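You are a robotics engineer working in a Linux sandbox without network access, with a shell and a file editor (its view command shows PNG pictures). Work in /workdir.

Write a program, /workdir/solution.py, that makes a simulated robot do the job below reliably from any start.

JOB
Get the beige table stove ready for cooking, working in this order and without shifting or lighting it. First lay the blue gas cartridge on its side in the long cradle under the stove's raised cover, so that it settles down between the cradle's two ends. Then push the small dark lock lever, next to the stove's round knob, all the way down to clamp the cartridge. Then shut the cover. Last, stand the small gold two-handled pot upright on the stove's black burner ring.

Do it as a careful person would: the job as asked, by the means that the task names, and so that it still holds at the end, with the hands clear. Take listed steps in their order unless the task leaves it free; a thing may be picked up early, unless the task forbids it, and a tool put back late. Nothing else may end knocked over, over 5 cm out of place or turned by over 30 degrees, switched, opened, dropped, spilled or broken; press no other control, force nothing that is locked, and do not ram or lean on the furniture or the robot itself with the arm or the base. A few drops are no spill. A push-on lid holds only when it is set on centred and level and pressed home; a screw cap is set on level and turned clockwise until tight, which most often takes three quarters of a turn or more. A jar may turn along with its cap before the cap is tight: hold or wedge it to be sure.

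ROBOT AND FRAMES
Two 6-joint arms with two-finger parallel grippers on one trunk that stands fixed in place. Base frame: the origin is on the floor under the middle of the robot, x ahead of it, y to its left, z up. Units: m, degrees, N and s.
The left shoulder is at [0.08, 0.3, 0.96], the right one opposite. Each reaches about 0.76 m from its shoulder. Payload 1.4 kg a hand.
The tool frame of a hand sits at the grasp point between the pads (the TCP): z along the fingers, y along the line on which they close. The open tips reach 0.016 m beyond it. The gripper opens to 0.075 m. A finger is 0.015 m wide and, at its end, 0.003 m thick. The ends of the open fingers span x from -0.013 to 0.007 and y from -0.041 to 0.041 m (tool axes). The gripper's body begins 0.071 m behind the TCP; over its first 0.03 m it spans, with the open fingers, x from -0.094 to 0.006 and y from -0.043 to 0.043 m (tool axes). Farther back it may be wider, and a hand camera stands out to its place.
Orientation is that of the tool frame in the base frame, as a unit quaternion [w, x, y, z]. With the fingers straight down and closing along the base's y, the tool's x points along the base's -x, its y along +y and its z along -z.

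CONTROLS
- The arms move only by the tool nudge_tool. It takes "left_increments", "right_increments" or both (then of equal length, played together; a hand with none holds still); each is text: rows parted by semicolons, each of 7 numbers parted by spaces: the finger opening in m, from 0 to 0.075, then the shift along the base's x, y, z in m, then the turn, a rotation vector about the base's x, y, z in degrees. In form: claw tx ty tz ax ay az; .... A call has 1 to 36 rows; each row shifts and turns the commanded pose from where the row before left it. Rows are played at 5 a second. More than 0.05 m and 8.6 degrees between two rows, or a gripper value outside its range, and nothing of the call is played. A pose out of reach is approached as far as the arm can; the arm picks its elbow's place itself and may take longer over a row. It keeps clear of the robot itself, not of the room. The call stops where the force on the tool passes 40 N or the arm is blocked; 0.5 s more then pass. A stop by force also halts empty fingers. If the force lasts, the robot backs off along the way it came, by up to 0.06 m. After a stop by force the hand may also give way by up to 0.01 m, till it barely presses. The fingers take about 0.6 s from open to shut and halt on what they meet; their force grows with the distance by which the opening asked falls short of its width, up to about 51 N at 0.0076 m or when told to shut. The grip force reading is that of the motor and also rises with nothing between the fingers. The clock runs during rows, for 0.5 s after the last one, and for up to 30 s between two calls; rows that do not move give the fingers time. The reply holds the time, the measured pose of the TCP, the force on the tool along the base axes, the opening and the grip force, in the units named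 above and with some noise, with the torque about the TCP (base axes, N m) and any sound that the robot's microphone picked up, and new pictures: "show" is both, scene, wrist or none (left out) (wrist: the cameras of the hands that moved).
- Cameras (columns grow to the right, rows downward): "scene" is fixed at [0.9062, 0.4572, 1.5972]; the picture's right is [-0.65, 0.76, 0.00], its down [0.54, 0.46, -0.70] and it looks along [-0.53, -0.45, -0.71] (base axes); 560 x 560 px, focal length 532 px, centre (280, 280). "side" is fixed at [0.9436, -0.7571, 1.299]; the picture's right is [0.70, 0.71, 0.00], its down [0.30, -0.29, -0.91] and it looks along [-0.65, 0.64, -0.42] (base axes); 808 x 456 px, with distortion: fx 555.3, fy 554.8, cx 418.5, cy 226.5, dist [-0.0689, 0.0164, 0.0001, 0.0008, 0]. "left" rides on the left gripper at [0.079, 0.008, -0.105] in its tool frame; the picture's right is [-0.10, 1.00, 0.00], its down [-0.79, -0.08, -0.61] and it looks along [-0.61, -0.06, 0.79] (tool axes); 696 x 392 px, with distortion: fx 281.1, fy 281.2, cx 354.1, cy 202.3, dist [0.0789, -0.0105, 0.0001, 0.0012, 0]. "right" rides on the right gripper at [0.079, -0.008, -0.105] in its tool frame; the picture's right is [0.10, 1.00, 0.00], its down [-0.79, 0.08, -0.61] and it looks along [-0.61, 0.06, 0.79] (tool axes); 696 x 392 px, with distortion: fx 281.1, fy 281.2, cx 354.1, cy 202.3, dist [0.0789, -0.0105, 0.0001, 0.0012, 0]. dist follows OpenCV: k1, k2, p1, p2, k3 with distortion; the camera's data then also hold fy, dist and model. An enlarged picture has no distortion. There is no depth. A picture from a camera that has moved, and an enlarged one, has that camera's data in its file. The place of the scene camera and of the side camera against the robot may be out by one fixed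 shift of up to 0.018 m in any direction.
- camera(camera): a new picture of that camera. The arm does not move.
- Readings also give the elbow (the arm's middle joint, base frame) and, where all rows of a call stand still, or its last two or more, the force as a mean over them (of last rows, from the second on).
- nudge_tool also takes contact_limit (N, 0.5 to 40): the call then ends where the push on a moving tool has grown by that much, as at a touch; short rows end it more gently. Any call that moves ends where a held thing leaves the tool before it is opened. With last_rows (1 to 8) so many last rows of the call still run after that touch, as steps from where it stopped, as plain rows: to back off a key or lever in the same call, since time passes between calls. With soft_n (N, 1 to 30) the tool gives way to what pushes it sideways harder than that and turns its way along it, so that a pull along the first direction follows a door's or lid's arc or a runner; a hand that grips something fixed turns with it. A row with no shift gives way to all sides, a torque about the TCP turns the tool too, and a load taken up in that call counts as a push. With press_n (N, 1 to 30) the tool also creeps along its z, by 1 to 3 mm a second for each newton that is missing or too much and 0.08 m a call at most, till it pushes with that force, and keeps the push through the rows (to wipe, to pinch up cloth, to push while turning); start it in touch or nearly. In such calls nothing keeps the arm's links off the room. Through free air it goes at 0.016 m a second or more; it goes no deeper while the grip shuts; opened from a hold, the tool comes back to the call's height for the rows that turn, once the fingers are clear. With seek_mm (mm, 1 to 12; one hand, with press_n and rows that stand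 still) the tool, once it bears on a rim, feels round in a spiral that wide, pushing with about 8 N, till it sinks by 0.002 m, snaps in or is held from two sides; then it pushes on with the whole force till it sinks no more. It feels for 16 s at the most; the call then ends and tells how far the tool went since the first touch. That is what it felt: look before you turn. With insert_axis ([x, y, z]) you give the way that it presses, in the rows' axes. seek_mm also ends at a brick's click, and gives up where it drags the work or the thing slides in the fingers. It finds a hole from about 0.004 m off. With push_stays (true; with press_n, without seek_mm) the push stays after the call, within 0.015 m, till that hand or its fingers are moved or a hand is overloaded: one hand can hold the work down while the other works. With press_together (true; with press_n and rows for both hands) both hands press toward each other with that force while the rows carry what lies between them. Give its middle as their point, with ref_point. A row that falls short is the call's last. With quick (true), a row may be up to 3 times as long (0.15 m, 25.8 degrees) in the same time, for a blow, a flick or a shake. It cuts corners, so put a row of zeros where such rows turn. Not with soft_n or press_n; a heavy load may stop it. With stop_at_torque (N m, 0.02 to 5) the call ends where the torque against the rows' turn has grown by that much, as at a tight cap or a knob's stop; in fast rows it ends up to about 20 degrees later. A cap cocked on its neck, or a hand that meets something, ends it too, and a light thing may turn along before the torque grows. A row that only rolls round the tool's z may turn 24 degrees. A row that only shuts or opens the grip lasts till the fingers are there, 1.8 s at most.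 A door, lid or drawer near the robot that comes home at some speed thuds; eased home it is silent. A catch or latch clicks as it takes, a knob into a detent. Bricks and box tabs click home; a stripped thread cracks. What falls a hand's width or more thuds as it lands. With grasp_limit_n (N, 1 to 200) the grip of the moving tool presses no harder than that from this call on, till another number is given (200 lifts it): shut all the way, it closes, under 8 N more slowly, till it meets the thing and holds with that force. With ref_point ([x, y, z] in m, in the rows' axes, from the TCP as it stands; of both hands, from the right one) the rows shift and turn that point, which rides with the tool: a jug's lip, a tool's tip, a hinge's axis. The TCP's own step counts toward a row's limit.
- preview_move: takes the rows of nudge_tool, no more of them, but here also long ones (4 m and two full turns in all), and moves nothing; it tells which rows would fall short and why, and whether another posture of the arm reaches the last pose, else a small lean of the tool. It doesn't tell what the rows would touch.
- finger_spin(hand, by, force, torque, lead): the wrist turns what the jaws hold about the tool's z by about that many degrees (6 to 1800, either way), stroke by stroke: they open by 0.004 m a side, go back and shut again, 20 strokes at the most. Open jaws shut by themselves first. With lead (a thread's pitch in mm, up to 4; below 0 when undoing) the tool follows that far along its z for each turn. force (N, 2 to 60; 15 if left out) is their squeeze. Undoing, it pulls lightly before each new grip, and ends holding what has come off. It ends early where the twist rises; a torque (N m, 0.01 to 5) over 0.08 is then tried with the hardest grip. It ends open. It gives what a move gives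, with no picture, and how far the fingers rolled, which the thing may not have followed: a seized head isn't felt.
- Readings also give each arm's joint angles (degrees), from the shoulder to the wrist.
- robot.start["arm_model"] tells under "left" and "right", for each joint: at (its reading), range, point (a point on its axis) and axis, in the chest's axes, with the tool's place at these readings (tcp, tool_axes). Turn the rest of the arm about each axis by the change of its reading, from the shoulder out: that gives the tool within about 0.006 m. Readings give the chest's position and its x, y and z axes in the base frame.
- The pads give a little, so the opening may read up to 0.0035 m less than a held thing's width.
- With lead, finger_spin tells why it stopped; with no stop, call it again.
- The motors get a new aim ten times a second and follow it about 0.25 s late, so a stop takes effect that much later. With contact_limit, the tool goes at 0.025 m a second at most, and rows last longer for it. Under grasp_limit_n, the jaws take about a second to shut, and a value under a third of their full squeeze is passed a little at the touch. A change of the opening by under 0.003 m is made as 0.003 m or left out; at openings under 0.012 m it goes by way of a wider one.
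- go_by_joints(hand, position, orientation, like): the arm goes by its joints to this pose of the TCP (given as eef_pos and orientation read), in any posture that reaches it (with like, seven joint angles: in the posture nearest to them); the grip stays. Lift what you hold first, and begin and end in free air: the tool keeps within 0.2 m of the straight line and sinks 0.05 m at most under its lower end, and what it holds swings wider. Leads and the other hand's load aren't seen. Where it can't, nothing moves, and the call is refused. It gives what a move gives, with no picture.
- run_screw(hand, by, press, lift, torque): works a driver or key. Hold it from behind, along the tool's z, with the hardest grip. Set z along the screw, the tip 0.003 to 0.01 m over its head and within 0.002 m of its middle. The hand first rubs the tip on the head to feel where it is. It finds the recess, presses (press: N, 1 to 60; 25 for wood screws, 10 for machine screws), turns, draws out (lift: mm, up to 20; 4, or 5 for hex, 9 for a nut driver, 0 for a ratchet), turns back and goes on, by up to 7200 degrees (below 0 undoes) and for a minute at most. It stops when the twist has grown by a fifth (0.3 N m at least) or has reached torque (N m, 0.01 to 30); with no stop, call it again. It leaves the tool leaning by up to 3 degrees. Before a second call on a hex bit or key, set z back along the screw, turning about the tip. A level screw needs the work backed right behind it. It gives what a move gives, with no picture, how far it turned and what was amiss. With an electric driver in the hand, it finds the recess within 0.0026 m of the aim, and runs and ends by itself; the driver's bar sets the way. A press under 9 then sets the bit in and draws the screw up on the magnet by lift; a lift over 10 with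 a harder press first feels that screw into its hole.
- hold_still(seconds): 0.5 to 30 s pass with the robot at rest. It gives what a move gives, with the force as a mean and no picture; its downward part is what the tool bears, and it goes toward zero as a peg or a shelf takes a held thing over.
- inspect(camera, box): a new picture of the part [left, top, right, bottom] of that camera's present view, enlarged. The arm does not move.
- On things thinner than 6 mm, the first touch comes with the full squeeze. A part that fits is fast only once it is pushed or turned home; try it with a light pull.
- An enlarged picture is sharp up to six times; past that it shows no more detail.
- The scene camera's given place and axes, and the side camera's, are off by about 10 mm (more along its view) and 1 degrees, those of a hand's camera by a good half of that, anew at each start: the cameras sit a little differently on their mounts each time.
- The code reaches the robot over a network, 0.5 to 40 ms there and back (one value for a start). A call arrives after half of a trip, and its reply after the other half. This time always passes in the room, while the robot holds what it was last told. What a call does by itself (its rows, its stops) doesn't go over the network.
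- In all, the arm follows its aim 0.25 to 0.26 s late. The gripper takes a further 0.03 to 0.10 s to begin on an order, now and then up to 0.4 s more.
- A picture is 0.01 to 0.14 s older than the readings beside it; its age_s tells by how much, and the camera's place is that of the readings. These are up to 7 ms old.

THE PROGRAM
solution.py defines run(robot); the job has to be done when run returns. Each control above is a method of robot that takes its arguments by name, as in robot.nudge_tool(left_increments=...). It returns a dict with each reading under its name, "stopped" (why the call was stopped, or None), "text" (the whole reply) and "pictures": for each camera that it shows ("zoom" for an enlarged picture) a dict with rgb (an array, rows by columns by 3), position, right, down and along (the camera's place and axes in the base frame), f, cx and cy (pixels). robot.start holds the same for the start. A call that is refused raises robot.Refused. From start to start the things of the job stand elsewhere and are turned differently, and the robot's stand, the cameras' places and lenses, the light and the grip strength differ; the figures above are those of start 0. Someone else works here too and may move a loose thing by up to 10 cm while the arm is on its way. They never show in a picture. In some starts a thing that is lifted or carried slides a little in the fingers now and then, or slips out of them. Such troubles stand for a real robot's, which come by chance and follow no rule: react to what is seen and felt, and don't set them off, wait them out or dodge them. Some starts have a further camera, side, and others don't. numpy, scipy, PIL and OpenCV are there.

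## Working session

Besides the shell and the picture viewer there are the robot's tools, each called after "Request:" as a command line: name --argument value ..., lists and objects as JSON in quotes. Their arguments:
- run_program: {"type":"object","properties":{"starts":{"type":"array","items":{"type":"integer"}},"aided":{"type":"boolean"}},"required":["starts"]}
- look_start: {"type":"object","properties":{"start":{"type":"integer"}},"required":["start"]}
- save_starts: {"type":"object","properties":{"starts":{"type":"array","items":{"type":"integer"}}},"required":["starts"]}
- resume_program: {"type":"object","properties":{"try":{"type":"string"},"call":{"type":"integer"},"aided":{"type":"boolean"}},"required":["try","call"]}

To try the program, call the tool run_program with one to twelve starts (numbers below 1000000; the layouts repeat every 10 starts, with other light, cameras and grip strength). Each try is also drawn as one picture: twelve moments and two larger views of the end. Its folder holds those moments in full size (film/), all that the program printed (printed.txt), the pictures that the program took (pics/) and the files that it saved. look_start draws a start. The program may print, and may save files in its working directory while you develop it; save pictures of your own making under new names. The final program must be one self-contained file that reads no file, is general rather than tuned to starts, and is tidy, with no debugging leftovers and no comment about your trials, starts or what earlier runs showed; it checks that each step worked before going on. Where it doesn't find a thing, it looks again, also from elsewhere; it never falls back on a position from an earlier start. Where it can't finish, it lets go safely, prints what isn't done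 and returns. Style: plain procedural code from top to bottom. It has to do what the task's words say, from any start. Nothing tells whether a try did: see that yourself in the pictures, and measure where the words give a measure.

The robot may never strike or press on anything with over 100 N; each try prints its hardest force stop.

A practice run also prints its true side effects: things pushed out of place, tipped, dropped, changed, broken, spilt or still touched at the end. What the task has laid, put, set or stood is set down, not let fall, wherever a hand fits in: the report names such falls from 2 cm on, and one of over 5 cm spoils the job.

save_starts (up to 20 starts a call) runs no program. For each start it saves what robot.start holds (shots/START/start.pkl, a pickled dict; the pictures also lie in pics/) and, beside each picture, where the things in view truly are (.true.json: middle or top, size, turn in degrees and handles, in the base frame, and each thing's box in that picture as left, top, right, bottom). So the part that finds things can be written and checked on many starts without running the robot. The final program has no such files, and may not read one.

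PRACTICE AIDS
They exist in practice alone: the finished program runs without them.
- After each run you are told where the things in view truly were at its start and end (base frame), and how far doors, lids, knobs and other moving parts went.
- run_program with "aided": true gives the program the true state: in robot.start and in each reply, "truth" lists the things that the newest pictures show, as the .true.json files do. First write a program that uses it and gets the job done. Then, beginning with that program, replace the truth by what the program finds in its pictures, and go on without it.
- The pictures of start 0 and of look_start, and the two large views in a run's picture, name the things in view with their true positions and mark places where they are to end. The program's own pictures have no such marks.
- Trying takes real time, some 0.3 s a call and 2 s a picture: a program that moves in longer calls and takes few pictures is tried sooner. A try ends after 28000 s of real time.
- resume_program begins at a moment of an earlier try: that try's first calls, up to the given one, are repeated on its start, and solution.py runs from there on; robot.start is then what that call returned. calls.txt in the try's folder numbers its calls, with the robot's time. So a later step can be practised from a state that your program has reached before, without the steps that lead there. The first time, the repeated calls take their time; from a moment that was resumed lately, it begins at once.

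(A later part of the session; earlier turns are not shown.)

Request:
run_program --starts '[60,61,62,63,64,65,66,67,68,69]'

```text
start 60: the program ran to its end; ended at 345 s after 164 calls; force stops 0; side effects: none; picture: runs/027_start60/film.png
truly, at the start (base frame, m): gas cartridge middle [0.541, -0.336, 0.813], turned 86.0 degrees; cartridge bay top [0.533, -0.115, 0.796], turned -90.0 degrees; cartridge lock lever middle [0.375, -0.084, 0.834], slid to 0.0 (shut 0.0, open 0.028); cartridge cover middle [0.522, -0.203, 0.891], turned to 115.0 degrees (shut 0.0, open 115.0); small pot middle [0.465, 0.363, 0.818], turned -13.0 degrees; table stove ring top [0.522, 0.05, 0.895], turned -90.0 degrees; floor fan vanes middle [0.112, -0.736, 0.99], turned to 0.0 degrees (shut 0.0, open 180.0); table stove middle [0.522, 0.002, 0.837], turned -90.0 degrees; steel rice bowl middle [0.695, 0.435, 0.808], turned -90.0 degrees; rice measure middle [0.69, 0.57, 0.815], turned -90.0 degrees; table stove gas inlet middle [0.426, -0.115, 0.829], slid to -0.0 (shut 0.0, open 0.009); table stove knob middle [0.378, -0.13, 0.822], turned to 0.0 degrees (shut 0.0, open 150.0)
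truly, at the end (base frame, m): gas cartridge middle [0.52, -0.117, 0.829], turned -90.0 degrees; cartridge bay top [0.533, -0.115, 0.796], turned -90.0 degrees; cartridge lock lever middle [0.375, -0.084, 0.806], slid to 0.0277 (shut 0.0, open 0.028); cartridge cover middle [0.522, -0.122, 0.87], turned to -0.0 degrees (shut 0.0, open 115.0); small pot middle [0.521, 0.049, 0.933], turned 16.0 degrees; table stove ring top [0.522, 0.05, 0.895], turned -90.0 degrees; table stove knob middle [0.378, -0.13, 0.822], turned to 0.0 degrees (shut 0.0, open 150.0); table stove gas inlet middle [0.422, -0.115, 0.829], slid to 0.0037 (shut 0.0, open 0.009); floor fan vanes middle [0.112, -0.736, 0.99], turned to 0.0 degrees (shut 0.0, open 180.0); table stove middle [0.522, 0.003, 0.837], turned -90.0 degrees
truly, parts that move: cartridge lock lever slides from 0 (shut) to 28 (open) mm: 0 at the start, 0 to 28 on the way, 27.7 at the end; cartridge cover turns from 0 (shut) to 115 (open) degrees: 115 at the start, -0 to 115 on the way, -0 at the end; floor fan vanes turns from 0 (shut) to 180 (open) degrees: 0 at the start, 0 to 0 on the way, 0 at the end; table stove gas inlet slides from 0 (shut) to 9 (open) mm: -0 at the start, -0 to 3.9 on the way, 3.7 at the end; table stove knob turns from 0 (shut) to 150 (open) degrees: 0 at the start, 0 to 0 on the way, 0 at the end; cartridge clamp plate slides from 0 (shut) to 28 (open) mm: 0 at the start, 0 to 28 on the way, 27.7 at the end; rice cooker cook key slides from 0 (shut) to 2 (open) mm: -0 at the start, -0 to -0 on the way, -0 at the end
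The stove is ready for cooking.

start 61: the program ran to its end; ended at 275 s after 121 calls; force stops 0; side effects: none; picture: runs/027_start61/film.png
truly, at the start (base frame, m): gas cartridge middle [0.452, -0.247, 0.813], turned -101.0 degrees; cartridge bay top [0.433, -0.065, 0.796], turned -90.0 degrees; cartridge lock lever middle [0.275, -0.034, 0.834], slid to 0.0 (shut 0.0, open 0.028); cartridge cover middle [0.422, -0.153, 0.891], turned to 115.0 degrees (shut 0.0, open 115.0); small pot middle [0.396, 0.389, 0.818], turned -15.0 degrees; table stove ring top [0.422, 0.1, 0.895], turned -90.0 degrees; table stove middle [0.422, 0.052, 0.837], turned -90.0 degrees; table stove gas inlet middle [0.326, -0.065, 0.829], slid to -0.0 (shut 0.0, open 0.009); lettuce leaf middle [0.64, -0.33, 0.79], turned -10.0 degrees; table stove knob middle [0.278, -0.08, 0.822], turned to 0.0 degrees (shut 0.0, open 150.0); basket middle [0.64, -0.385, 0.8], turned -90.0 degrees; cartridge clamp plate middle [0.544, -0.065, 0.825], slid to 0.0 (shut 0.0, open 0.028); steel rice bowl middle [0.595, 0.485, 0.808], turned -90.0 degrees; lettuce leaf middle [0.641, -0.435, 0.787], turned -10.0 degrees; chilli pouch middle [0.63, -0.14, 0.79], turned 0.0 degrees; kelp pouch middle [0.63, -0.14, 0.783], turned 0.0 degrees
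truly, at the end (base frame, m): gas cartridge middle [0.42, -0.062, 0.829], turned -90.0 degrees; cartridge bay top [0.433, -0.065, 0.796], turned -90.0 degrees; cartridge lock lever middle [0.275, -0.034, 0.806], slid to 0.0277 (shut 0.0, open 0.028); cartridge cover middle [0.422, -0.072, 0.87], turned to -0.0 degrees (shut 0.0, open 115.0); small pot middle [0.421, 0.102, 0.933], turned -3.0 degrees; table stove ring top [0.422, 0.1, 0.895], turned -90.0 degrees; table stove knob middle [0.279, -0.08, 0.822], turned to 0.0 degrees (shut 0.0, open 150.0); table stove gas inlet middle [0.322, -0.065, 0.829], slid to 0.0037 (shut 0.0, open 0.009); table stove middle [0.422, 0.052, 0.837], turned -90.0 degrees; cartridge clamp plate middle [0.516, -0.065, 0.825], slid to 0.0277 (shut 0.0, open 0.028); floor fan vanes middle [0.012, -0.686, 0.99], turned to 0.0 degrees (shut 0.0, open 180.0); steel rice bowl middle [0.595, 0.485, 0.808], turned -90.0 degrees; lettuce leaf middle [0.64, -0.33, 0.79], turned -10.0 degrees
truly, parts that move: cartridge lock lever slides from 0 (shut) to 28 (open) mm: 0 at the start, 0 to 28 on the way, 27.7 at the end; cartridge cover turns from 0 (shut) to 115 (open) degrees: 115 at the start, -0 to 115 on the way, -0 at the end; table stove gas inlet slides from 0 (shut) to 9 (open) mm: -0 at the start, -0 to 3.9 on the way, 3.7 at the end; table stove knob turns from 0 (shut) to 150 (open) degrees: 0 at the start, 0 to 0 on the way, 0 at the end; cartridge clamp plate slides from 0 (shut) to 28 (open) mm: 0 at the start, 0 to 28 on the way, 27.7 at the end; floor fan vanes turns from 0 (shut) to 180 (open) degrees: 0 at the start, 0 to 0 on the way, 0 at the end; rice cooker cook key slides from 0 (shut) to 2 (open) mm: -0 at the start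, -0 to -0 on the way, -0 at the end; rice cooker lid turns from 0 (shut) to 100 (open) degrees: -0 at the start, -0 to -0 on the way, -0 at the end
The stove is ready for cooking.

start 62: the program ran to its end; ended at 371 s after 175 calls; force stops 0; side effects: none; picture: runs/027_start62/film.png
truly, at the start (base frame, m): gas cartridge middle [0.5, -0.33, 0.813], turned 125.0 degrees; cartridge bay top [0.483, -0.115, 0.796], turned -90.0 degrees; cartridge lock lever middle [0.325, -0.084, 0.834], slid to 0.0 (shut 0.0, open 0.028); cartridge cover middle [0.472, -0.203, 0.891], turned to 115.0 degrees (shut 0.0, open 115.0); small pot middle [0.449, 0.32, 0.818], turned -116.0 degrees; table stove ring top [0.472, 0.05, 0.895], turned -90.0 degrees; table stove middle [0.472, 0.002, 0.837], turned -90.0 degrees; steel rice bowl middle [0.645, 0.435, 0.808], turned -90.0 degrees; rice measure middle [0.64, 0.57, 0.815], turned -90.0 degrees; egg middle [0.696, -0.634, 0.803], turned -4.0 degrees; lettuce leaf middle [0.691, -0.485, 0.787], turned -10.0 degrees; table stove gas inlet middle [0.376, -0.115, 0.829], slid to -0.0 (shut 0.0, open 0.009); egg middle [0.696, -0.684, 0.803], turned -4.0 degrees; egg tray middle [0.69, -0.69, 0.791], turned -90.0 degrees; basket middle [0.69, -0.435, 0.8], turned -90.0 degrees; table stove knob middle [0.328, -0.13, 0.822], turned to 0.0 degrees (shut 0.0, open 150.0)
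truly, at the end (base frame, m): gas cartridge middle [0.47, -0.115, 0.829], turned -90.0 degrees; cartridge bay top [0.483, -0.115, 0.796], turned -90.0 degrees; cartridge lock lever middle [0.325, -0.084, 0.806], slid to 0.0277 (shut 0.0, open 0.028); cartridge cover middle [0.472, -0.122, 0.87], turned to -0.0 degrees (shut 0.0, open 115.0); small pot middle [0.469, 0.052, 0.933], turned -156.0 degrees; table stove ring top [0.472, 0.05, 0.895], turned -90.0 degrees; table stove knob middle [0.329, -0.13, 0.822], turned to 0.0 degrees (shut 0.0, open 150.0); table stove gas inlet middle [0.372, -0.115, 0.829], slid to 0.0037 (shut 0.0, open 0.009); cartridge clamp plate middle [0.566, -0.115, 0.825], slid to 0.0277 (shut 0.0, open 0.028); table stove middle [0.472, 0.002, 0.837], turned -90.0 degrees; steel rice bowl middle [0.645, 0.435, 0.808], turned -90.0 degrees
truly, parts that move: cartridge lock lever slides from 0 (shut) to 28 (open) mm: 0 at the start, 0 to 28 on the way, 27.7 at the end; cartridge cover turns from 0 (shut) to 115 (open) degrees: 115 at the start, -0 to 115 on the way, -0 at the end; table stove gas inlet slides from 0 (shut) to 9 (open) mm: -0 at the start, -0 to 3.9 on the way, 3.7 at the end; table stove knob turns from 0 (shut) to 150 (open) degrees: 0 at the start, 0 to 0 on the way, 0 at the end; cartridge clamp plate slides from 0 (shut) to 28 (open) mm: 0 at the start, 0 to 28 on the way, 27.7 at the end; rice cooker cook key slides from 0 (shut) to 2 (open) mm: -0 at the start, -0 to -0 on the way, -0 at the end
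Trouble: the pot slipped out of the fingers.
The stove is ready for cooking.

start 63: the program ran to its end; ended at 339 s after 159 calls; force stops 1, the hardest at 40 N; side effects: none; picture: runs/027_start63/film.png
truly, at the start (base frame, m): gas cartridge middle [0.525, -0.275, 0.813], turned -48.0 degrees; cartridge bay top [0.533, -0.115, 0.796], turned -90.0 degrees; cartridge lock lever middle [0.375, -0.084, 0.834], slid to 0.0 (shut 0.0, open 0.028); cartridge cover middle [0.522, -0.203, 0.891], turned to 115.0 degrees (shut 0.0, open 115.0); small pot middle [0.489, 0.442, 0.818], turned 159.0 degrees; table stove ring top [0.522, 0.05, 0.895], turned -90.0 degrees; table stove knob middle [0.378, -0.13, 0.822], turned to 0.0 degrees (shut 0.0, open 150.0); table stove gas inlet middle [0.426, -0.115, 0.829], slid to -0.0 (shut 0.0, open 0.009); table stove middle [0.522, 0.002, 0.837], turned -90.0 degrees; cartridge clamp plate middle [0.644, -0.115, 0.825], slid to 0.0 (shut 0.0, open 0.028); steel rice bowl middle [0.695, 0.435, 0.808], turned -90.0 degrees; lettuce leaf middle [0.74, -0.38, 0.79], turned -10.0 degrees; chilli pouch middle [0.73, -0.19, 0.79], turned 0.0 degrees; kelp pouch middle [0.73, -0.19, 0.783], turned 0.0 degrees; basket middle [0.74, -0.435, 0.8], turned -90.0 degrees; lettuce leaf middle [0.741, -0.485, 0.787], turned -10.0 degrees
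truly, at the end (base frame, m): gas cartridge middle [0.521, -0.116, 0.829], turned -90.0 degrees; cartridge bay top [0.533, -0.115, 0.796], turned -90.0 degrees; cartridge lock lever middle [0.375, -0.084, 0.806], slid to 0.0277 (shut 0.0, open 0.028); cartridge cover middle [0.522, -0.122, 0.87], turned to -0.0 degrees (shut 0.0, open 115.0); small pot middle [0.522, 0.049, 0.933], turned -169.0 degrees; table stove ring top [0.522, 0.05, 0.895], turned -90.0 degrees; table stove knob middle [0.379, -0.13, 0.822], turned to 0.0 degrees (shut 0.0, open 150.0); table stove gas inlet middle [0.422, -0.115, 0.829], slid to 0.0037 (shut 0.0, open 0.009); floor fan vanes middle [0.112, -0.736, 0.99], turned to 0.0 degrees (shut 0.0, open 180.0)
truly, parts that move: cartridge lock lever slides from 0 (shut) to 28 (open) mm: 0 at the start, 0 to 27.8 on the way, 27.7 at the end; cartridge cover turns from 0 (shut) to 115 (open) degrees: 115 at the start, -0 to 115 on the way, -0 at the end; table stove knob turns from 0 (shut) to 150 (open) degrees: 0 at the start, 0 to 0 on the way, 0 at the end; table stove gas inlet slides from 0 (shut) to 9 (open) mm: -0 at the start, -0 to 3.7 on the way, 3.7 at the end; cartridge clamp plate slides from 0 (shut) to 28 (open) mm: 0 at the start, 0 to 27.8 on the way, 27.7 at the end; floor fan vanes turns from 0 (shut) to 180 (open) degrees: 0 at the start, 0 to 0 on the way, 0 at the end; rice cooker cook key slides from 0 (shut) to 2 (open) mm: -0 at the start, -0 to -0 on the way, -0 at the end; rice cooker lid turns from 0 (shut) to 100 (open) degrees: -0 at the start, -0 to -0 on the way, -0 at the end
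The stove is ready for cooking.

start 64: the program ran to its end; ended at 348 s after 168 calls; force stops 0; side effects: none; picture: runs/027_start64/film.png
truly, at the start (base frame, m): gas cartridge middle [0.559, -0.223, 0.813], turned 49.0 degrees; cartridge bay top [0.533, -0.065, 0.796], turned -90.0 degrees; cartridge lock lever middle [0.375, -0.034, 0.834], slid to 0.0 (shut 0.0, open 0.028); cartridge cover middle [0.522, -0.153, 0.891], turned to 115.0 degrees (shut 0.0, open 115.0); small pot middle [0.516, 0.417, 0.818], turned -3.0 degrees; table stove ring top [0.522, 0.1, 0.895], turned -90.0 degrees; table stove knob middle [0.378, -0.08, 0.822], turned to 0.0 degrees (shut 0.0, open 150.0); table stove gas inlet middle [0.426, -0.065, 0.829], slid to -0.0 (shut 0.0, open 0.009); table stove middle [0.522, 0.052, 0.837], turned -90.0 degrees; cartridge clamp plate middle [0.644, -0.065, 0.825], slid to 0.0 (shut 0.0, open 0.028); lettuce leaf middle [0.74, -0.33, 0.79], turned -10.0 degrees; steel rice bowl middle [0.695, 0.485, 0.808], turned -90.0 degrees; basket middle [0.74, -0.385, 0.8], turned -90.0 degrees; lettuce leaf middle [0.741, -0.435, 0.787], turned -10.0 degrees; chilli pouch middle [0.73, -0.14, 0.79], turned 0.0 degrees; kelp pouch middle [0.73, -0.14, 0.783], turned 0.0 degrees
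truly, at the end (base frame, m): gas cartridge middle [0.52, -0.066, 0.829], turned -90.0 degrees; cartridge bay top [0.533, -0.065, 0.796], turned -90.0 degrees; cartridge lock lever middle [0.375, -0.034, 0.806], slid to 0.0277 (shut 0.0, open 0.028); cartridge cover middle [0.522, -0.072, 0.87], turned to -0.0 degrees (shut 0.0, open 115.0); small pot middle [0.519, 0.101, 0.933], turned -1.0 degrees; table stove ring top [0.522, 0.1, 0.895], turned -90.0 degrees; table stove knob middle [0.379, -0.08, 0.822], turned to 0.0 degrees (shut 0.0, open 150.0); table stove gas inlet middle [0.422, -0.065, 0.829], slid to 0.0037 (shut 0.0, open 0.009); floor fan vanes middle [0.112, -0.686, 0.99], turned to 0.0 degrees (shut 0.0, open 180.0); table stove middle [0.522, 0.053, 0.837], turned -90.0 degrees
truly, parts that move: cartridge lock lever slides from 0 (shut) to 28 (open) mm: 0 at the start, 0 to 28 on the way, 27.7 at the end; cartridge cover turns from 0 (shut) to 115 (open) degrees: 115 at the start, -0 to 115 on the way, -0 at the end; table stove knob turns from 0 (shut) to 150 (open) degrees: 0 at the start, 0 to 0 on the way, 0 at the end; table stove gas inlet slides from 0 (shut) to 9 (open) mm: -0 at the start, -0 to 3.9 on the way, 3.7 at the end; cartridge clamp plate slides from 0 (shut) to 28 (open) mm: 0 at the start, 0 to 28 on the way, 27.7 at the end; floor fan vanes turns from 0 (shut) to 180 (open) degrees: 0 at the start, 0 to 0 on the way, 0 at the end; rice cooker cook key slides from 0 (shut) to 2 (open) mm: -0 at the start, -0 to -0 on the way, -0 at the end; rice cooker lid turns from 0 (shut) to 100 (open) degrees: -0 at the start, -0 to -0 on the way, -0 at the end
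The stove is ready for cooking.

start 65: the program ran to its end; ended at 331 s after 154 calls; force stops 0; side effects: none; picture: runs/027_start65/film.png
truly, at the start (base frame, m): gas cartridge middle [0.503, -0.29, 0.813], turned -130.0 degrees; cartridge bay top [0.533, -0.115, 0.796], turned -90.0 degrees; cartridge lock lever middle [0.375, -0.084, 0.834], slid to 0.0 (shut 0.0, open 0.028); cartridge cover middle [0.522, -0.203, 0.891], turned to 115.0 degrees (shut 0.0, open 115.0); small pot middle [0.459, 0.349, 0.818], turned 163.0 degrees; table stove ring top [0.522, 0.05, 0.895], turned -90.0 degrees; table stove middle [0.522, 0.002, 0.837], turned -90.0 degrees; steel rice bowl middle [0.695, 0.435, 0.808], turned -90.0 degrees; rice measure middle [0.69, 0.57, 0.815], turned -90.0 degrees; table stove gas inlet middle [0.426, -0.115, 0.829], slid to -0.0 (shut 0.0, open 0.009); table stove knob middle [0.378, -0.13, 0.822], turned to 0.0 degrees (shut 0.0, open 150.0); rice cooker cook key middle [0.797, 0.48, 0.842], slid to -0.0 (shut 0.0, open 0.002)
truly, at the end (base frame, m): gas cartridge middle [0.52, -0.116, 0.829], turned -90.0 degrees; cartridge bay top [0.533, -0.115, 0.796], turned -90.0 degrees; cartridge lock lever middle [0.375, -0.084, 0.806], slid to 0.0277 (shut 0.0, open 0.028); cartridge cover middle [0.522, -0.122, 0.87], turned to -0.0 degrees (shut 0.0, open 115.0); small pot middle [0.518, 0.049, 0.933], turned -166.0 degrees; table stove ring top [0.522, 0.05, 0.895], turned -90.0 degrees; table stove knob middle [0.378, -0.13, 0.822], turned to 0.0 degrees (shut 0.0, open 150.0); table stove gas inlet middle [0.422, -0.115, 0.829], slid to 0.0037 (shut 0.0, open 0.009)
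truly, parts that move: cartridge lock lever slides from 0 (shut) to 28 (open) mm: 0 at the start, 0 to 28 on the way, 27.7 at the end; cartridge cover turns from 0 (shut) to 115 (open) degrees: 115 at the start, -0 to 115 on the way, -0 at the end; table stove gas inlet slides from 0 (shut) to 9 (open) mm: -0 at the start, -0 to 3.9 on the way, 3.7 at the end; table stove knob turns from 0 (shut) to 150 (open) degrees: 0 at the start, 0 to 0 on the way, 0 at the end; rice cooker cook key slides from 0 (shut) to 2 (open) mm: -0 at the start, -0 to -0 on the way, -0 at the end; cartridge clamp plate slides from 0 (shut) to 28 (open) mm: 0 at the start, 0 to 28 on the way, 27.7 at the end
The stove is ready for cooking.

start 66: the program ran to its end; ended at 347 s after 159 calls; force stops 0; side effects: none; picture: runs/027_start66/film.png
truly, at the start (base frame, m): gas cartridge middle [0.492, -0.264, 0.813], turned -102.0 degrees; cartridge bay top [0.483, -0.115, 0.796], turned -90.0 degrees; cartridge lock lever middle [0.325, -0.084, 0.834], slid to 0.0 (shut 0.0, open 0.028); cartridge cover middle [0.472, -0.203, 0.891], turned to 115.0 degrees (shut 0.0, open 115.0); small pot middle [0.44, 0.447, 0.818], turned 81.0 degrees; table stove ring top [0.472, 0.05, 0.895], turned -90.0 degrees; table stove knob middle [0.328, -0.13, 0.822], turned to 0.0 degrees (shut 0.0, open 150.0); table stove gas inlet middle [0.376, -0.115, 0.829], slid to -0.0 (shut 0.0, open 0.009); table stove middle [0.472, 0.002, 0.837], turned -90.0 degrees; cartridge clamp plate middle [0.594, -0.115, 0.825], slid to 0.0 (shut 0.0, open 0.028); steel rice bowl middle [0.645, 0.435, 0.808], turned -90.0 degrees; lettuce leaf middle [0.69, -0.38, 0.79], turned -10.0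 degrees; chilli pouch middle [0.68, -0.19, 0.79], turned 0.0 degrees; kelp pouch middle [0.68, -0.19, 0.783], turned 0.0 degrees; basket middle [0.69, -0.435, 0.8], turned -90.0 degrees; lettuce leaf middle [0.691, -0.485, 0.787], turned -10.0 degrees
truly, at the end (base frame, m): gas cartridge middle [0.47, -0.116, 0.829], turned -90.0 degrees; cartridge bay top [0.483, -0.115, 0.796], turned -90.0 degrees; cartridge lock lever middle [0.325, -0.084, 0.806], slid to 0.0277 (shut 0.0, open 0.028); cartridge cover middle [0.472, -0.122, 0.87], turned to -0.0 degrees (shut 0.0, open 115.0); small pot middle [0.468, 0.054, 0.933], turned 78.0 degrees; table stove ring top [0.472, 0.05, 0.895], turned -90.0 degrees; table stove knob middle [0.328, -0.13, 0.822], turned to 0.0 degrees (shut 0.0, open 150.0); table stove gas inlet middle [0.372, -0.115, 0.829], slid to 0.0037 (shut 0.0, open 0.009); table stove middle [0.472, 0.003, 0.837], turned -90.0 degrees; cartridge clamp plate middle [0.566, -0.115, 0.825], slid to 0.0277 (shut 0.0, open 0.028); floor fan vanes middle [0.062, -0.736, 0.99], turned to 0.0 degrees (shut 0.0, open 180.0)
truly, parts that move: cartridge lock lever slides from 0 (shut) to 28 (open) mm: 0 at the start, 0 to 28 on the way, 27.7 at the end; cartridge cover turns from 0 (shut) to 115 (open) degrees: 115 at the start, -0 to 115 on the way, -0 at the end; table stove knob turns from 0 (shut) to 150 (open) degrees: 0 at the start, 0 to 0 on the way, 0 at the end; table stove gas inlet slides from 0 (shut) to 9 (open) mm: -0 at the start, -0 to 3.9 on the way, 3.7 at the end; cartridge clamp plate slides from 0 (shut) to 28 (open) mm: 0 at the start, 0 to 28 on the way, 27.7 at the end; floor fan vanes turns from 0 (shut) to 180 (open) degrees: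 0 at the start, 0 to 0 on the way, 0 at the end; rice cooker cook key slides from 0 (shut) to 2 (open) mm: -0 at the start, -0 to -0 on the way, -0 at the end
Trouble: the pot has moved.
The stove is ready for cooking.

start 67: the program ran to its end; ended at 341 s after 161 calls; force stops 0; side effects: none; picture: runs/027_start67/film.png
truly, at the start (base frame, m): gas cartridge middle [0.471, -0.29, 0.813], turned 125.0 degrees; cartridge bay top [0.483, -0.115, 0.796], turned -90.0 degrees; cartridge lock lever middle [0.325, -0.084, 0.834], slid to 0.0 (shut 0.0, open 0.028); cartridge cover middle [0.472, -0.203, 0.891], turned to 115.0 degrees (shut 0.0, open 115.0); small pot middle [0.384, 0.359, 0.818], turned 91.0 degrees; table stove ring top [0.472, 0.05, 0.895], turned -90.0 degrees; table stove knob middle [0.328, -0.13, 0.822], turned to 0.0 degrees (shut 0.0, open 150.0); table stove gas inlet middle [0.376, -0.115, 0.829], slid to -0.0 (shut 0.0, open 0.009); cartridge clamp plate middle [0.594, -0.115, 0.825], slid to 0.0 (shut 0.0, open 0.028); table stove middle [0.472, 0.002, 0.837], turned -90.0 degrees; steel rice bowl middle [0.645, 0.435, 0.808], turned -90.0 degrees; lettuce leaf middle [0.69, -0.38, 0.79], turned -10.0 degrees; chilli pouch middle [0.68, -0.19, 0.79], turned 0.0 degrees; kelp pouch middle [0.68, -0.19, 0.783], turned 0.0 degrees; basket middle [0.69, -0.435, 0.8], turned -90.0 degrees; rice measure middle [0.64, 0.57, 0.815], turned -90.0 degrees
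truly, at the end (base frame, m): gas cartridge middle [0.471, -0.117, 0.829], turned -90.0 degrees; cartridge bay top [0.483, -0.115, 0.796], turned -90.0 degrees; cartridge lock lever middle [0.325, -0.084, 0.806], slid to 0.0277 (shut 0.0, open 0.028); cartridge cover middle [0.472, -0.122, 0.87], turned to -0.0 degrees (shut 0.0, open 115.0); small pot middle [0.47, 0.052, 0.933], turned 88.0 degrees; table stove ring top [0.472, 0.05, 0.895], turned -90.0 degrees; table stove knob middle [0.329, -0.13, 0.822], turned to 0.0 degrees (shut 0.0, open 150.0); table stove gas inlet middle [0.372, -0.115, 0.829], slid to 0.0037 (shut 0.0, open 0.009); table stove middle [0.472, 0.002, 0.837], turned -90.0 degrees; cartridge clamp plate middle [0.566, -0.115, 0.825], slid to 0.0277 (shut 0.0, open 0.028); floor fan vanes middle [0.062, -0.736, 0.99], turned to 0.0 degrees (shut 0.0, open 180.0)
truly, parts that move: cartridge lock lever slides from 0 (shut) to 28 (open) mm: 0 at the start, 0 to 28 on the way, 27.7 at the end; cartridge cover turns from 0 (shut) to 115 (open) degrees: 115 at the start, -0 to 115 on the way, -0 at the end; table stove knob turns from 0 (shut) to 150 (open) degrees: 0 at the start, 0 to 0 on the way, 0 at the end; table stove gas inlet slides from 0 (shut) to 9 (open) mm: -0 at the start, -0 to 3.9 on the way, 3.7 at the end; cartridge clamp plate slides from 0 (shut) to 28 (open) mm: 0 at the start, 0 to 28 on the way, 27.7 at the end; floor fan vanes turns from 0 (shut) to 180 (open) degrees: 0 at the start, 0 to 0 on the way, 0 at the end; rice cooker cook key slides from 0 (shut) to 2 (open) mm: -0 at the start, -0 to -0 on the way, -0 at the end
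The stove is ready for cooking.

start 68: the program ran to its end; ended at 322 s after 142 calls; force stops 0; side effects: none; picture: runs/027_start68/film.png
truly, at the start (base frame, m): gas cartridge middle [0.485, -0.345, 0.813], turned -174.0 degrees; cartridge bay top [0.483, -0.115, 0.796], turned -90.0 degrees; cartridge lock lever middle [0.325, -0.084, 0.834], slid to 0.0 (shut 0.0, open 0.028); cartridge cover middle [0.472, -0.203, 0.891], turned to 115.0 degrees (shut 0.0, open 115.0); small pot middle [0.394, 0.486, 0.818], turned -81.0 degrees; table stove ring top [0.472, 0.05, 0.895], turned -90.0 degrees; table stove middle [0.472, 0.002, 0.837], turned -90.0 degrees; steel rice bowl middle [0.645, 0.435, 0.808], turned -90.0 degrees; floor fan vanes middle [0.062, -0.736, 0.99], turned to 0.0 degrees (shut 0.0, open 180.0); rice measure middle [0.64, 0.57, 0.815], turned -90.0 degrees; egg middle [0.696, -0.634, 0.803], turned -4.0 degrees; lettuce leaf middle [0.691, -0.485, 0.787], turned -10.0 degrees; table stove gas inlet middle [0.376, -0.115, 0.829], slid to -0.0 (shut 0.0, open 0.009); egg tray middle [0.69, -0.69, 0.791], turned -90.0 degrees; basket middle [0.69, -0.435, 0.8], turned -90.0 degrees; table stove knob middle [0.328, -0.13, 0.822], turned to 0.0 degrees (shut 0.0, open 150.0)
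truly, at the end (base frame, m): gas cartridge middle [0.47, -0.115, 0.829], turned -90.0 degrees; cartridge lock lever middle [0.325, -0.084, 0.806], slid to 0.0277 (shut 0.0, open 0.028); cartridge cover middle [0.472, -0.122, 0.87], turned to -0.0 degrees (shut 0.0, open 115.0); small pot middle [0.466, 0.054, 0.933], turned -81.0 degrees; table stove ring top [0.472, 0.05, 0.895], turned -90.0 degrees; table stove knob middle [0.329, -0.13, 0.822], turned to 0.0 degrees (shut 0.0, open 150.0); table stove gas inlet middle [0.372, -0.115, 0.829], slid to 0.0037 (shut 0.0, open 0.009); cartridge clamp plate middle [0.566, -0.115, 0.825], slid to 0.0277 (shut 0.0, open 0.028); table stove middle [0.472, 0.002, 0.837], turned -90.0 degrees
truly, parts that move: cartridge lock lever slides from 0 (shut) to 28 (open) mm: 0 at the start, 0 to 28 on the way, 27.7 at the end; cartridge cover turns from 0 (shut) to 115 (open) degrees: 115 at the start, -0 to 115 on the way, -0 at the end; floor fan vanes turns from 0 (shut) to 180 (open) degrees: 0 at the start, 0 to 0 on the way, 0 at the end; table stove gas inlet slides from 0 (shut) to 9 (open) mm: -0 at the start, -0 to 3.9 on the way, 3.7 at the end; table stove knob turns from 0 (shut) to 150 (open) degrees: 0 at the start, 0 to 0 on the way, 0 at the end; cartridge clamp plate slides from 0 (shut) to 28 (open) mm: 0 at the start, 0 to 28 on the way, 27.7 at the end; rice cooker cook key slides from 0 (shut) to 2 (open) mm: -0 at the start, -0 to -0 on the way, -0 at the end
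The stove is ready for cooking.

start 69: the program ran to its end; ended at 278 s after 131 calls; force stops 1, the hardest at 40 N; side effects: none; picture: runs/027_start69/film.png
truly, at the start (base frame, m): gas cartridge middle [0.434, -0.301, 0.813], turned -136.0 degrees; cartridge bay top [0.483, -0.115, 0.796], turned -90.0 degrees; cartridge lock lever middle [0.325, -0.084, 0.834], slid to 0.0 (shut 0.0, open 0.028); cartridge cover middle [0.472, -0.203, 0.891], turned to 115.0 degrees (shut 0.0, open 115.0); small pot middle [0.415, 0.331, 0.818], turned -147.0 degrees; table stove ring top [0.472, 0.05, 0.895], turned -90.0 degrees; table stove knob middle [0.328, -0.13, 0.822], turned to 0.0 degrees (shut 0.0, open 150.0); table stove gas inlet middle [0.376, -0.115, 0.829], slid to -0.0 (shut 0.0, open 0.009); cartridge clamp plate middle [0.594, -0.115, 0.825], slid to 0.0 (shut 0.0, open 0.028); table stove middle [0.472, 0.002, 0.837], turned -90.0 degrees; steel rice bowl middle [0.645, 0.435, 0.808], turned -90.0 degrees; lettuce leaf middle [0.69, -0.38, 0.79], turned -10.0 degrees; chilli pouch middle [0.68, -0.19, 0.79], turned 0.0 degrees; kelp pouch middle [0.68, -0.19, 0.783], turned 0.0 degrees; basket middle [0.69, -0.435, 0.8], turned -90.0 degrees; lettuce leaf middle [0.691, -0.485, 0.787], turned -10.0 degrees
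truly, at the end (base frame, m): gas cartridge middle [0.47, -0.112, 0.829], turned -90.0 degrees; cartridge bay top [0.483, -0.115, 0.796], turned -90.0 degrees; cartridge lock lever middle [0.325, -0.084, 0.806], slid to 0.0277 (shut 0.0, open 0.028); cartridge cover middle [0.472, -0.122, 0.87], turned to -0.0 degrees (shut 0.0, open 115.0); small pot middle [0.47, 0.049, 0.933], turned -152.0 degrees; table stove ring top [0.472, 0.05, 0.895], turned -90.0 degrees; table stove knob middle [0.329, -0.13, 0.822], turned to 0.0 degrees (shut 0.0, open 150.0); table stove gas inlet middle [0.372, -0.115, 0.829], slid to 0.0037 (shut 0.0, open 0.009); table stove middle [0.472, 0.002, 0.837], turned -90.0 degrees; cartridge clamp plate middle [0.566, -0.115, 0.825], slid to 0.0277 (shut 0.0, open 0.028); steel rice bowl middle [0.645, 0.435, 0.808], turned -90.0 degrees
truly, parts that move: cartridge lock lever slides from 0 (shut) to 28 (open) mm: 0 at the start, 0 to 27.9 on the way, 27.7 at the end; cartridge cover turns from 0 (shut) to 115 (open) degrees: 115 at the start, -0 to 115 on the way, -0 at the end; table stove knob turns from 0 (shut) to 150 (open) degrees: 0 at the start, 0 to 0 on the way, 0 at the end; table stove gas inlet slides from 0 (shut) to 9 (open) mm: -0 at the start, -0 to 3.8 on the way, 3.7 at the end; cartridge clamp plate slides from 0 (shut) to 28 (open) mm: 0 at the start, 0 to 27.9 on the way, 27.7 at the end; floor fan vanes turns from 0 (shut) to 180 (open) degrees: 0 at the start, 0 to 0 on the way, 0 at the end; rice cooker cook key slides from 0 (shut) to 2 (open) mm: -0 at the start, -0 to -0 on the way, -0 at the end
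The stove is ready for cooking.
```

```bash
cd /workdir && python3 dev/sum.py 027 | cut -c1-260; for s in 63 69; do grep -B7 -A2 "STOP" runs/027_start$s/log.txt | sed -e 's/twist //; s/score /s/; s/seen /n/; s/\.0\b//g; s/, /,/g; s/  */ /g' | cut -c1-330; done
```

```text
027_start60 | take, take, lever 0.028, cover 115.5, cover 0.0, take, <The stove is ready for cooking.> | min brate 0.67 look 0.47 ollow 0.56 _grip 0.49 _ring 0.57
027_start61 | take, lever 0.028, cover 115.5, cover 0.0, take, <The stove is ready for cooking.> | min brate 0.60 look 0.50 ollow 0.49 _grip 0.45 _ring 0.58
027_start62 | take, take, lever 0.029, cover 115.5, cover 0.0, take, STOP@304.7  the held thing left the t, <pot slipped out of the fingers.>, take, <The stove is ready for cooking.> | min brate 0.65 look 0.51 ollow 0.53 _grip 0.46 _ring 0.58
027_start63 | take, take, STOP@198.4  the force on the tool pas, lever 0.028, cover 115.5, cover 0.0, take, <The stove is ready for cooking.> | min brate 0.71 look 0.49 ollow 0.55 _grip 0.51 _ring 0.55
027_start64 | take, take, lever 0.028, cover 115.5, cover 0.0, take, <The stove is ready for cooking.> | min brate 0.69 look 0.53 ollow 0.50 _grip 0.52 _ring 0.59
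027_start65 | take, take, lever 0.028, cover 115.5, cover 0.0, take, <The stove is ready for cooking.> | min brate 0.67 look 0.51 ollow 0.57 _grip 0.50 _ring 0.58
027_start66 | take, take, lever 0.028, cover 115.5, cover 0.0, follow!, <pot has moved.>, take, <The stove is ready for cooking.> | min brate 0.64 look 0.50 ollow 0.22 _grip 0.53 _ring 0.57
027_start67 | take, take, lever 0.028, cover 115.5, cover 0.0, take, <The stove is ready for cooking.> | min brate 0.68 look 0.48 ollow 0.54 _grip 0.58 _ring 0.56
027_start68 | take, take, lever 0.028, cover 115.5, cover 0.0, take, <The stove is ready for cooking.> | min brate 0.66 look 0.52 ollow 0.52 _grip 0.57 _ring 0.57
027_start69 | take, STOP@145.8  the force on the tool pas, lever 0.028, cover 115.5, cover 0.0, take, <The stove is ready for cooking.> | min brate 0.69 look 0.47 ollow 0.51 _grip 0.50 _ring 0.58
 t188.7 r settle(straight) n2 d[-0.4,-0.5,-23] -> [-153.8,-84.6,113.9] h-90 p-1.1 F[-0.6,-0.9,2.9] w0.0000 g40
 t189.5 r settle(straight) n1 d[0.1,-1.3,-8.5] -> [-154.2,-86.2,105.1] h-90.1 p0 F[0.7,0,3.4] w0.0000 g40
 #46 look s0.59 n535 odd 0.4 [-0.1,-0.1,-0.7] [0.1,0,-0] -> 
 t193.2 r settle(straight) n2 d[0.1,0,-23.4] -> [-152.5,-85.6,82.9] h-89.8 p0.3 F[0.4,-0.1,2.4] w0.0000 g40
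 t195.3 r lock_lever(press_down) n8 d[0,0,-28.3] -> [-152.2,-85,59.4] h-89.6 p0.3 F[-0.2,1.2,4.3] w0.0000 g40
 t196.4 r lock_lever(press_down) n3 d[0,0,-11.9] -> [-152.3,-84.7,47.7] h-89.7 p0.5 F[-0.8,-1,5.6] w0.0000 g39
 t197.3 r lock_lever(press_down) n2 d[0,0,-6] -> [-151.9,-85.3,47.5] h-89.7 p0.8 F[-2.4,-0.3,9.2] w0.0000 g39
 t198.4 r lock_lever(press_down) n2 d[0,0,-6] -> [-149.8,-84.2,47.5] h-89.7 p1.1 F[-0.2,0,0.6] w0.0000 g0 STOP stopped in row 2 (right hand): the force on the tool passed its limit at 40 N (the readings are from after the stop); the commanded pose is now the measured one
 t199.8 r lock_lever(press_down) n4 d[0,0,35.4] -> [-153.2,-88.3,72.3] h-89.8 p2 F[1.1,0.2,-1.8] w0.0000 g0
 t201.5 r lock_lever(travel) n5 d[-55.2,-6.3,54.2] -> [-204.9,-90.6,133.4] h-115.7 p-15.5 F[3.3,4.4,0.4] w0.0750 g0
 t136.1 r settle(straight) n1 d[0.3,-0.6,-3.9] -> [-154,-86,105.3] h-90 p-0 F[-1.3,-2.6,0.8] w0.0000 g34
 #34 look s0.60 n557 odd 0.7 [0.9,-0.8,-0.4] [0,0.1,-0.1] -> 
 t140.2 r settle(straight) n2 d[0.9,-0.8,-23.2] -> [-153.1,-82.5,84.6] h-89.8 p-0.3 F[-0.1,0.6,2.6] w0.0000 g34
 t140.9 r settle(straight) n1 d[-0.8,-3.3,-2.1] -> [-154.2,-85.4,82] h-89.9 p0.1 F[-0.8,0.8,2.1] w0.0000 g34
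 t142.9 r lock_lever(press_down) n7 d[0,0,-27.7] -> [-154,-86,58.5] h-89.9 p-0 F[-1.4,1.6,3.5] w0.0000 g34
 t144 r lock_lever(press_down) n3 d[0,0,-11.3] -> [-154,-85.8,48.1] h-89.9 p0.1 F[-1.4,-0.7,4.8] w0.0000 g34
 t145 r lock_lever(press_down) n2 d[0,0,-6] -> [-154.1,-85.6,46.5] h-89.9 p0.1 F[-2.4,0.3,8] w0.0000 g34
 t145.8 r lock_lever(press_down) n2 d[0,0,-6] -> [-152.2,-84.3,46.3] h-89.7 p0.1 F[0,-0.1,0.7] w0.0000 g0 STOP stopped in row 2 (right hand): the force on the tool passed its limit at 40 N (the readings are from after the stop); the commanded pose is now the measured one
 t147.2 r lock_lever(press_down) n4 d[0,0,35.7] -> [-155.7,-88.7,74] h-89.6 p1.1 F[-0.9,-0.5,-2.1] w0.0000 g0
 t149 r lock_lever(travel) n5 d[-54.2,-7.3,53.6] -> [-205.7,-91.7,131.9] h-116.3 p-15.2 F[3,2.8,0.9] w0.0748 g0
```

```bash
cd /workdir && cat src/h_stove.py && ls
```

```text
# ---------------------------------------------------------------- the lever and the cover

def press_down(w, hand, bottom, force):
    """Press straight down till the tool stands still against that force, or has passed the bottom; then ease off."""
    start, lead = tool_pose(w, hand)[2, 3], 0.0
    while True:
        before = tool_pose(w, hand)[2, 3]
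        step = max(0.006, 0.7 * (before - bottom))
        ran = play(w, hand, rows_along([np.eye(4), frame(p=-step * UP)], 0.004))
        now = tool_pose(w, hand)[2, 3]
        lead += step - (before - now)
        stands = before - now < 0.0012 and w.now[hand.name + "_wrist_force"][2] > force
        if not ran or stands or now < bottom - 0.008 or lead > 0.012 + 0.002 * force:
            break
    play(w, hand, rows_along([np.eye(4), frame(p=(start - now + max(lead, 0) * ran) * UP)], 0.01))


def lever_depth(w, view):
    """How far down the lever shows in a view, or None."""
    depths = np.arange(-0.004, LEVER_TRAVEL + 0.007, 0.001)
    screens = placed(BODY + cover_shape(w.cover), w.stove)
    fits = [refine(view, wire(lever_shape(depth), 0.002), w.stove, spread((0.001, 0.001, 0.0005), 0.05),
                   screens=screens, reaches=(3, 3)) for depth in depths]
    best = int(np.argmax([fit.score for fit in fits]))
    return float(depths[best]) if view["anchored"] and fits[best].score > 0.4 else None


def lock_lever(w):
    hand = w.hands["right"]
    T = w.stove @ touching(LEVER, 90, 0, -22)
    for force in (11, 17, 24):
        travel(w, hand, shifted(T, 0.06 * UP))
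        set_grip(w, hand, 0.0)
        for z in (0.035, 0.012):
            look(w, hand)
            settle(w, hand, shifted(T, z * UP))
        press_down(w, hand, T[2, 3] - LEVER_TRAVEL, force)
        hand.opening = OPEN
        travel(w, hand, w.stove @ pointing(LEVER + (-0.06, -0.01, 0.07), 60, 15, -15))
        depth = lever_depth(w, look(w, hand))
        if depth is not None:
            w.lever = depth
            if depth > LEVER_TRAVEL - 0.003:
                w.lever = LEVER_TRAVEL
                return
    raise Failed("the lever didn't go down")


def cover_angle(w, view):
    """The angle at which the cover shows in a view, or None. It can't be where the cartridge's label shows."""
    label = apply(w.stove, grid(SEAT + (0.01, 0, CAN_RADIUS - 0.003), (0.05, 0.012), 0.006))
    blue, (row, col) = blueness(view), nearest(view, project(view, label))
    top = mean_over(view, blue, apply(w.stove, grid(RING * [1, 1, 0] + STOVE_TOP * UP, 0.11, 0.01)))[0]
    shows = (blue[row, col] > top + 0.25) & (view["valid"][row, col] > 0)
    angles, screens = np.arange(-3, COVER_OPEN + 6, 1.5), placed(BODY, w.stove)
    scores = [match(view, outline(view, wire(cover), w.stove, screens))
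              - (shows & hidden(placed(cover, w.stove), label, view["pose"][:3, 3])).mean()
              for cover in map(cover_shape, angles)]
    best = int(np.argmax(scores))
    return float(angles[best]) if view["anchored"] and scores[best] > 0.42 else None


def astride(w, angle):
    """The tool's pose with the cover's edge between the fingers, beside the handle, and on the inner one's pad."""
    edge = apply(frame(turn([angle, 0, 0]), HINGE), (-0.075, 0.097, 0.016))
    deeper = np.interp(angle, (10, 60, 90), (-0.002, 0.012, 0.02))
    return w.stove @ pointing(edge, 0, 40, np.clip(0.6 * (angle - 90), -32, 20)) @ frame(p=(0, -ASTRIDE / 2, deeper))


def lead_cover(w, hand):
    """Lead the cover along its arc between the fingers: the outer one pushes it over, the inner one eases it home."""
    start = max(w.cover - 12, 12)
    T = astride(w, start)
    travel(w, hand, within_reach(hand, backed_off(T, 0.055)))
    set_grip(w, hand, ASTRIDE)
    for z in (0.04, 0.0):
        look(w, hand)
        settle(w, hand, backed_off(T, z))
    for begin, end, step in ((start, 65, 0.008), (65, 35, 0.008), (35, 12, 0.004), (12, 0, 0.0005)):
        angles = np.linspace(min(begin, start), min(end, start), 6)[1:]
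        if not straight(w, hand, *[astride(w, angle) for angle in angles], step=step):
            raise Failed("the cover is held up")
    straight(w, hand, shifted(astride(w, 0), 0.025 * w.stove[:3, 1] + 0.006 * UP), step=0.002)
    straight(w, hand, shifted(tool_pose(w, hand), 0.05 * UP))
    w.cover = 0.0


def find_cover(w, hand):
    """Look at what angle the cover stands, and note it."""
    hand.opening = OPEN
    for guess, (place, yaw) in product((w.cover, COVER_OPEN), OVER_CRADLE):
        w.cover = guess
        travel(w, hand, w.stove @ pointing(SEAT + place, yaw, 20))
        angle = cover_angle(w, look(w, hand))
        if angle is not None:
            w.cover = angle if angle > 4 else 0.0
            return
    raise Failed("the cover can't be made out")


def shut_cover(w):
    hand = w.hands["right"]
    find_cover(w, hand)
    if w.cover > 0:
        lead_cover(w, hand)
        find_cover(w, hand)
    if w.cover > 0:
        raise Failed("the cover didn't shut")
    park(w, hand)


build.sh
dev
final.py
m0.png
m1.png
mont.py
o1.txt
o2.txt
pics
runs
shots
solution.py
src
src_bak2
src_bak3
src_bak4
start0
tab.py
v.png
w.png
```

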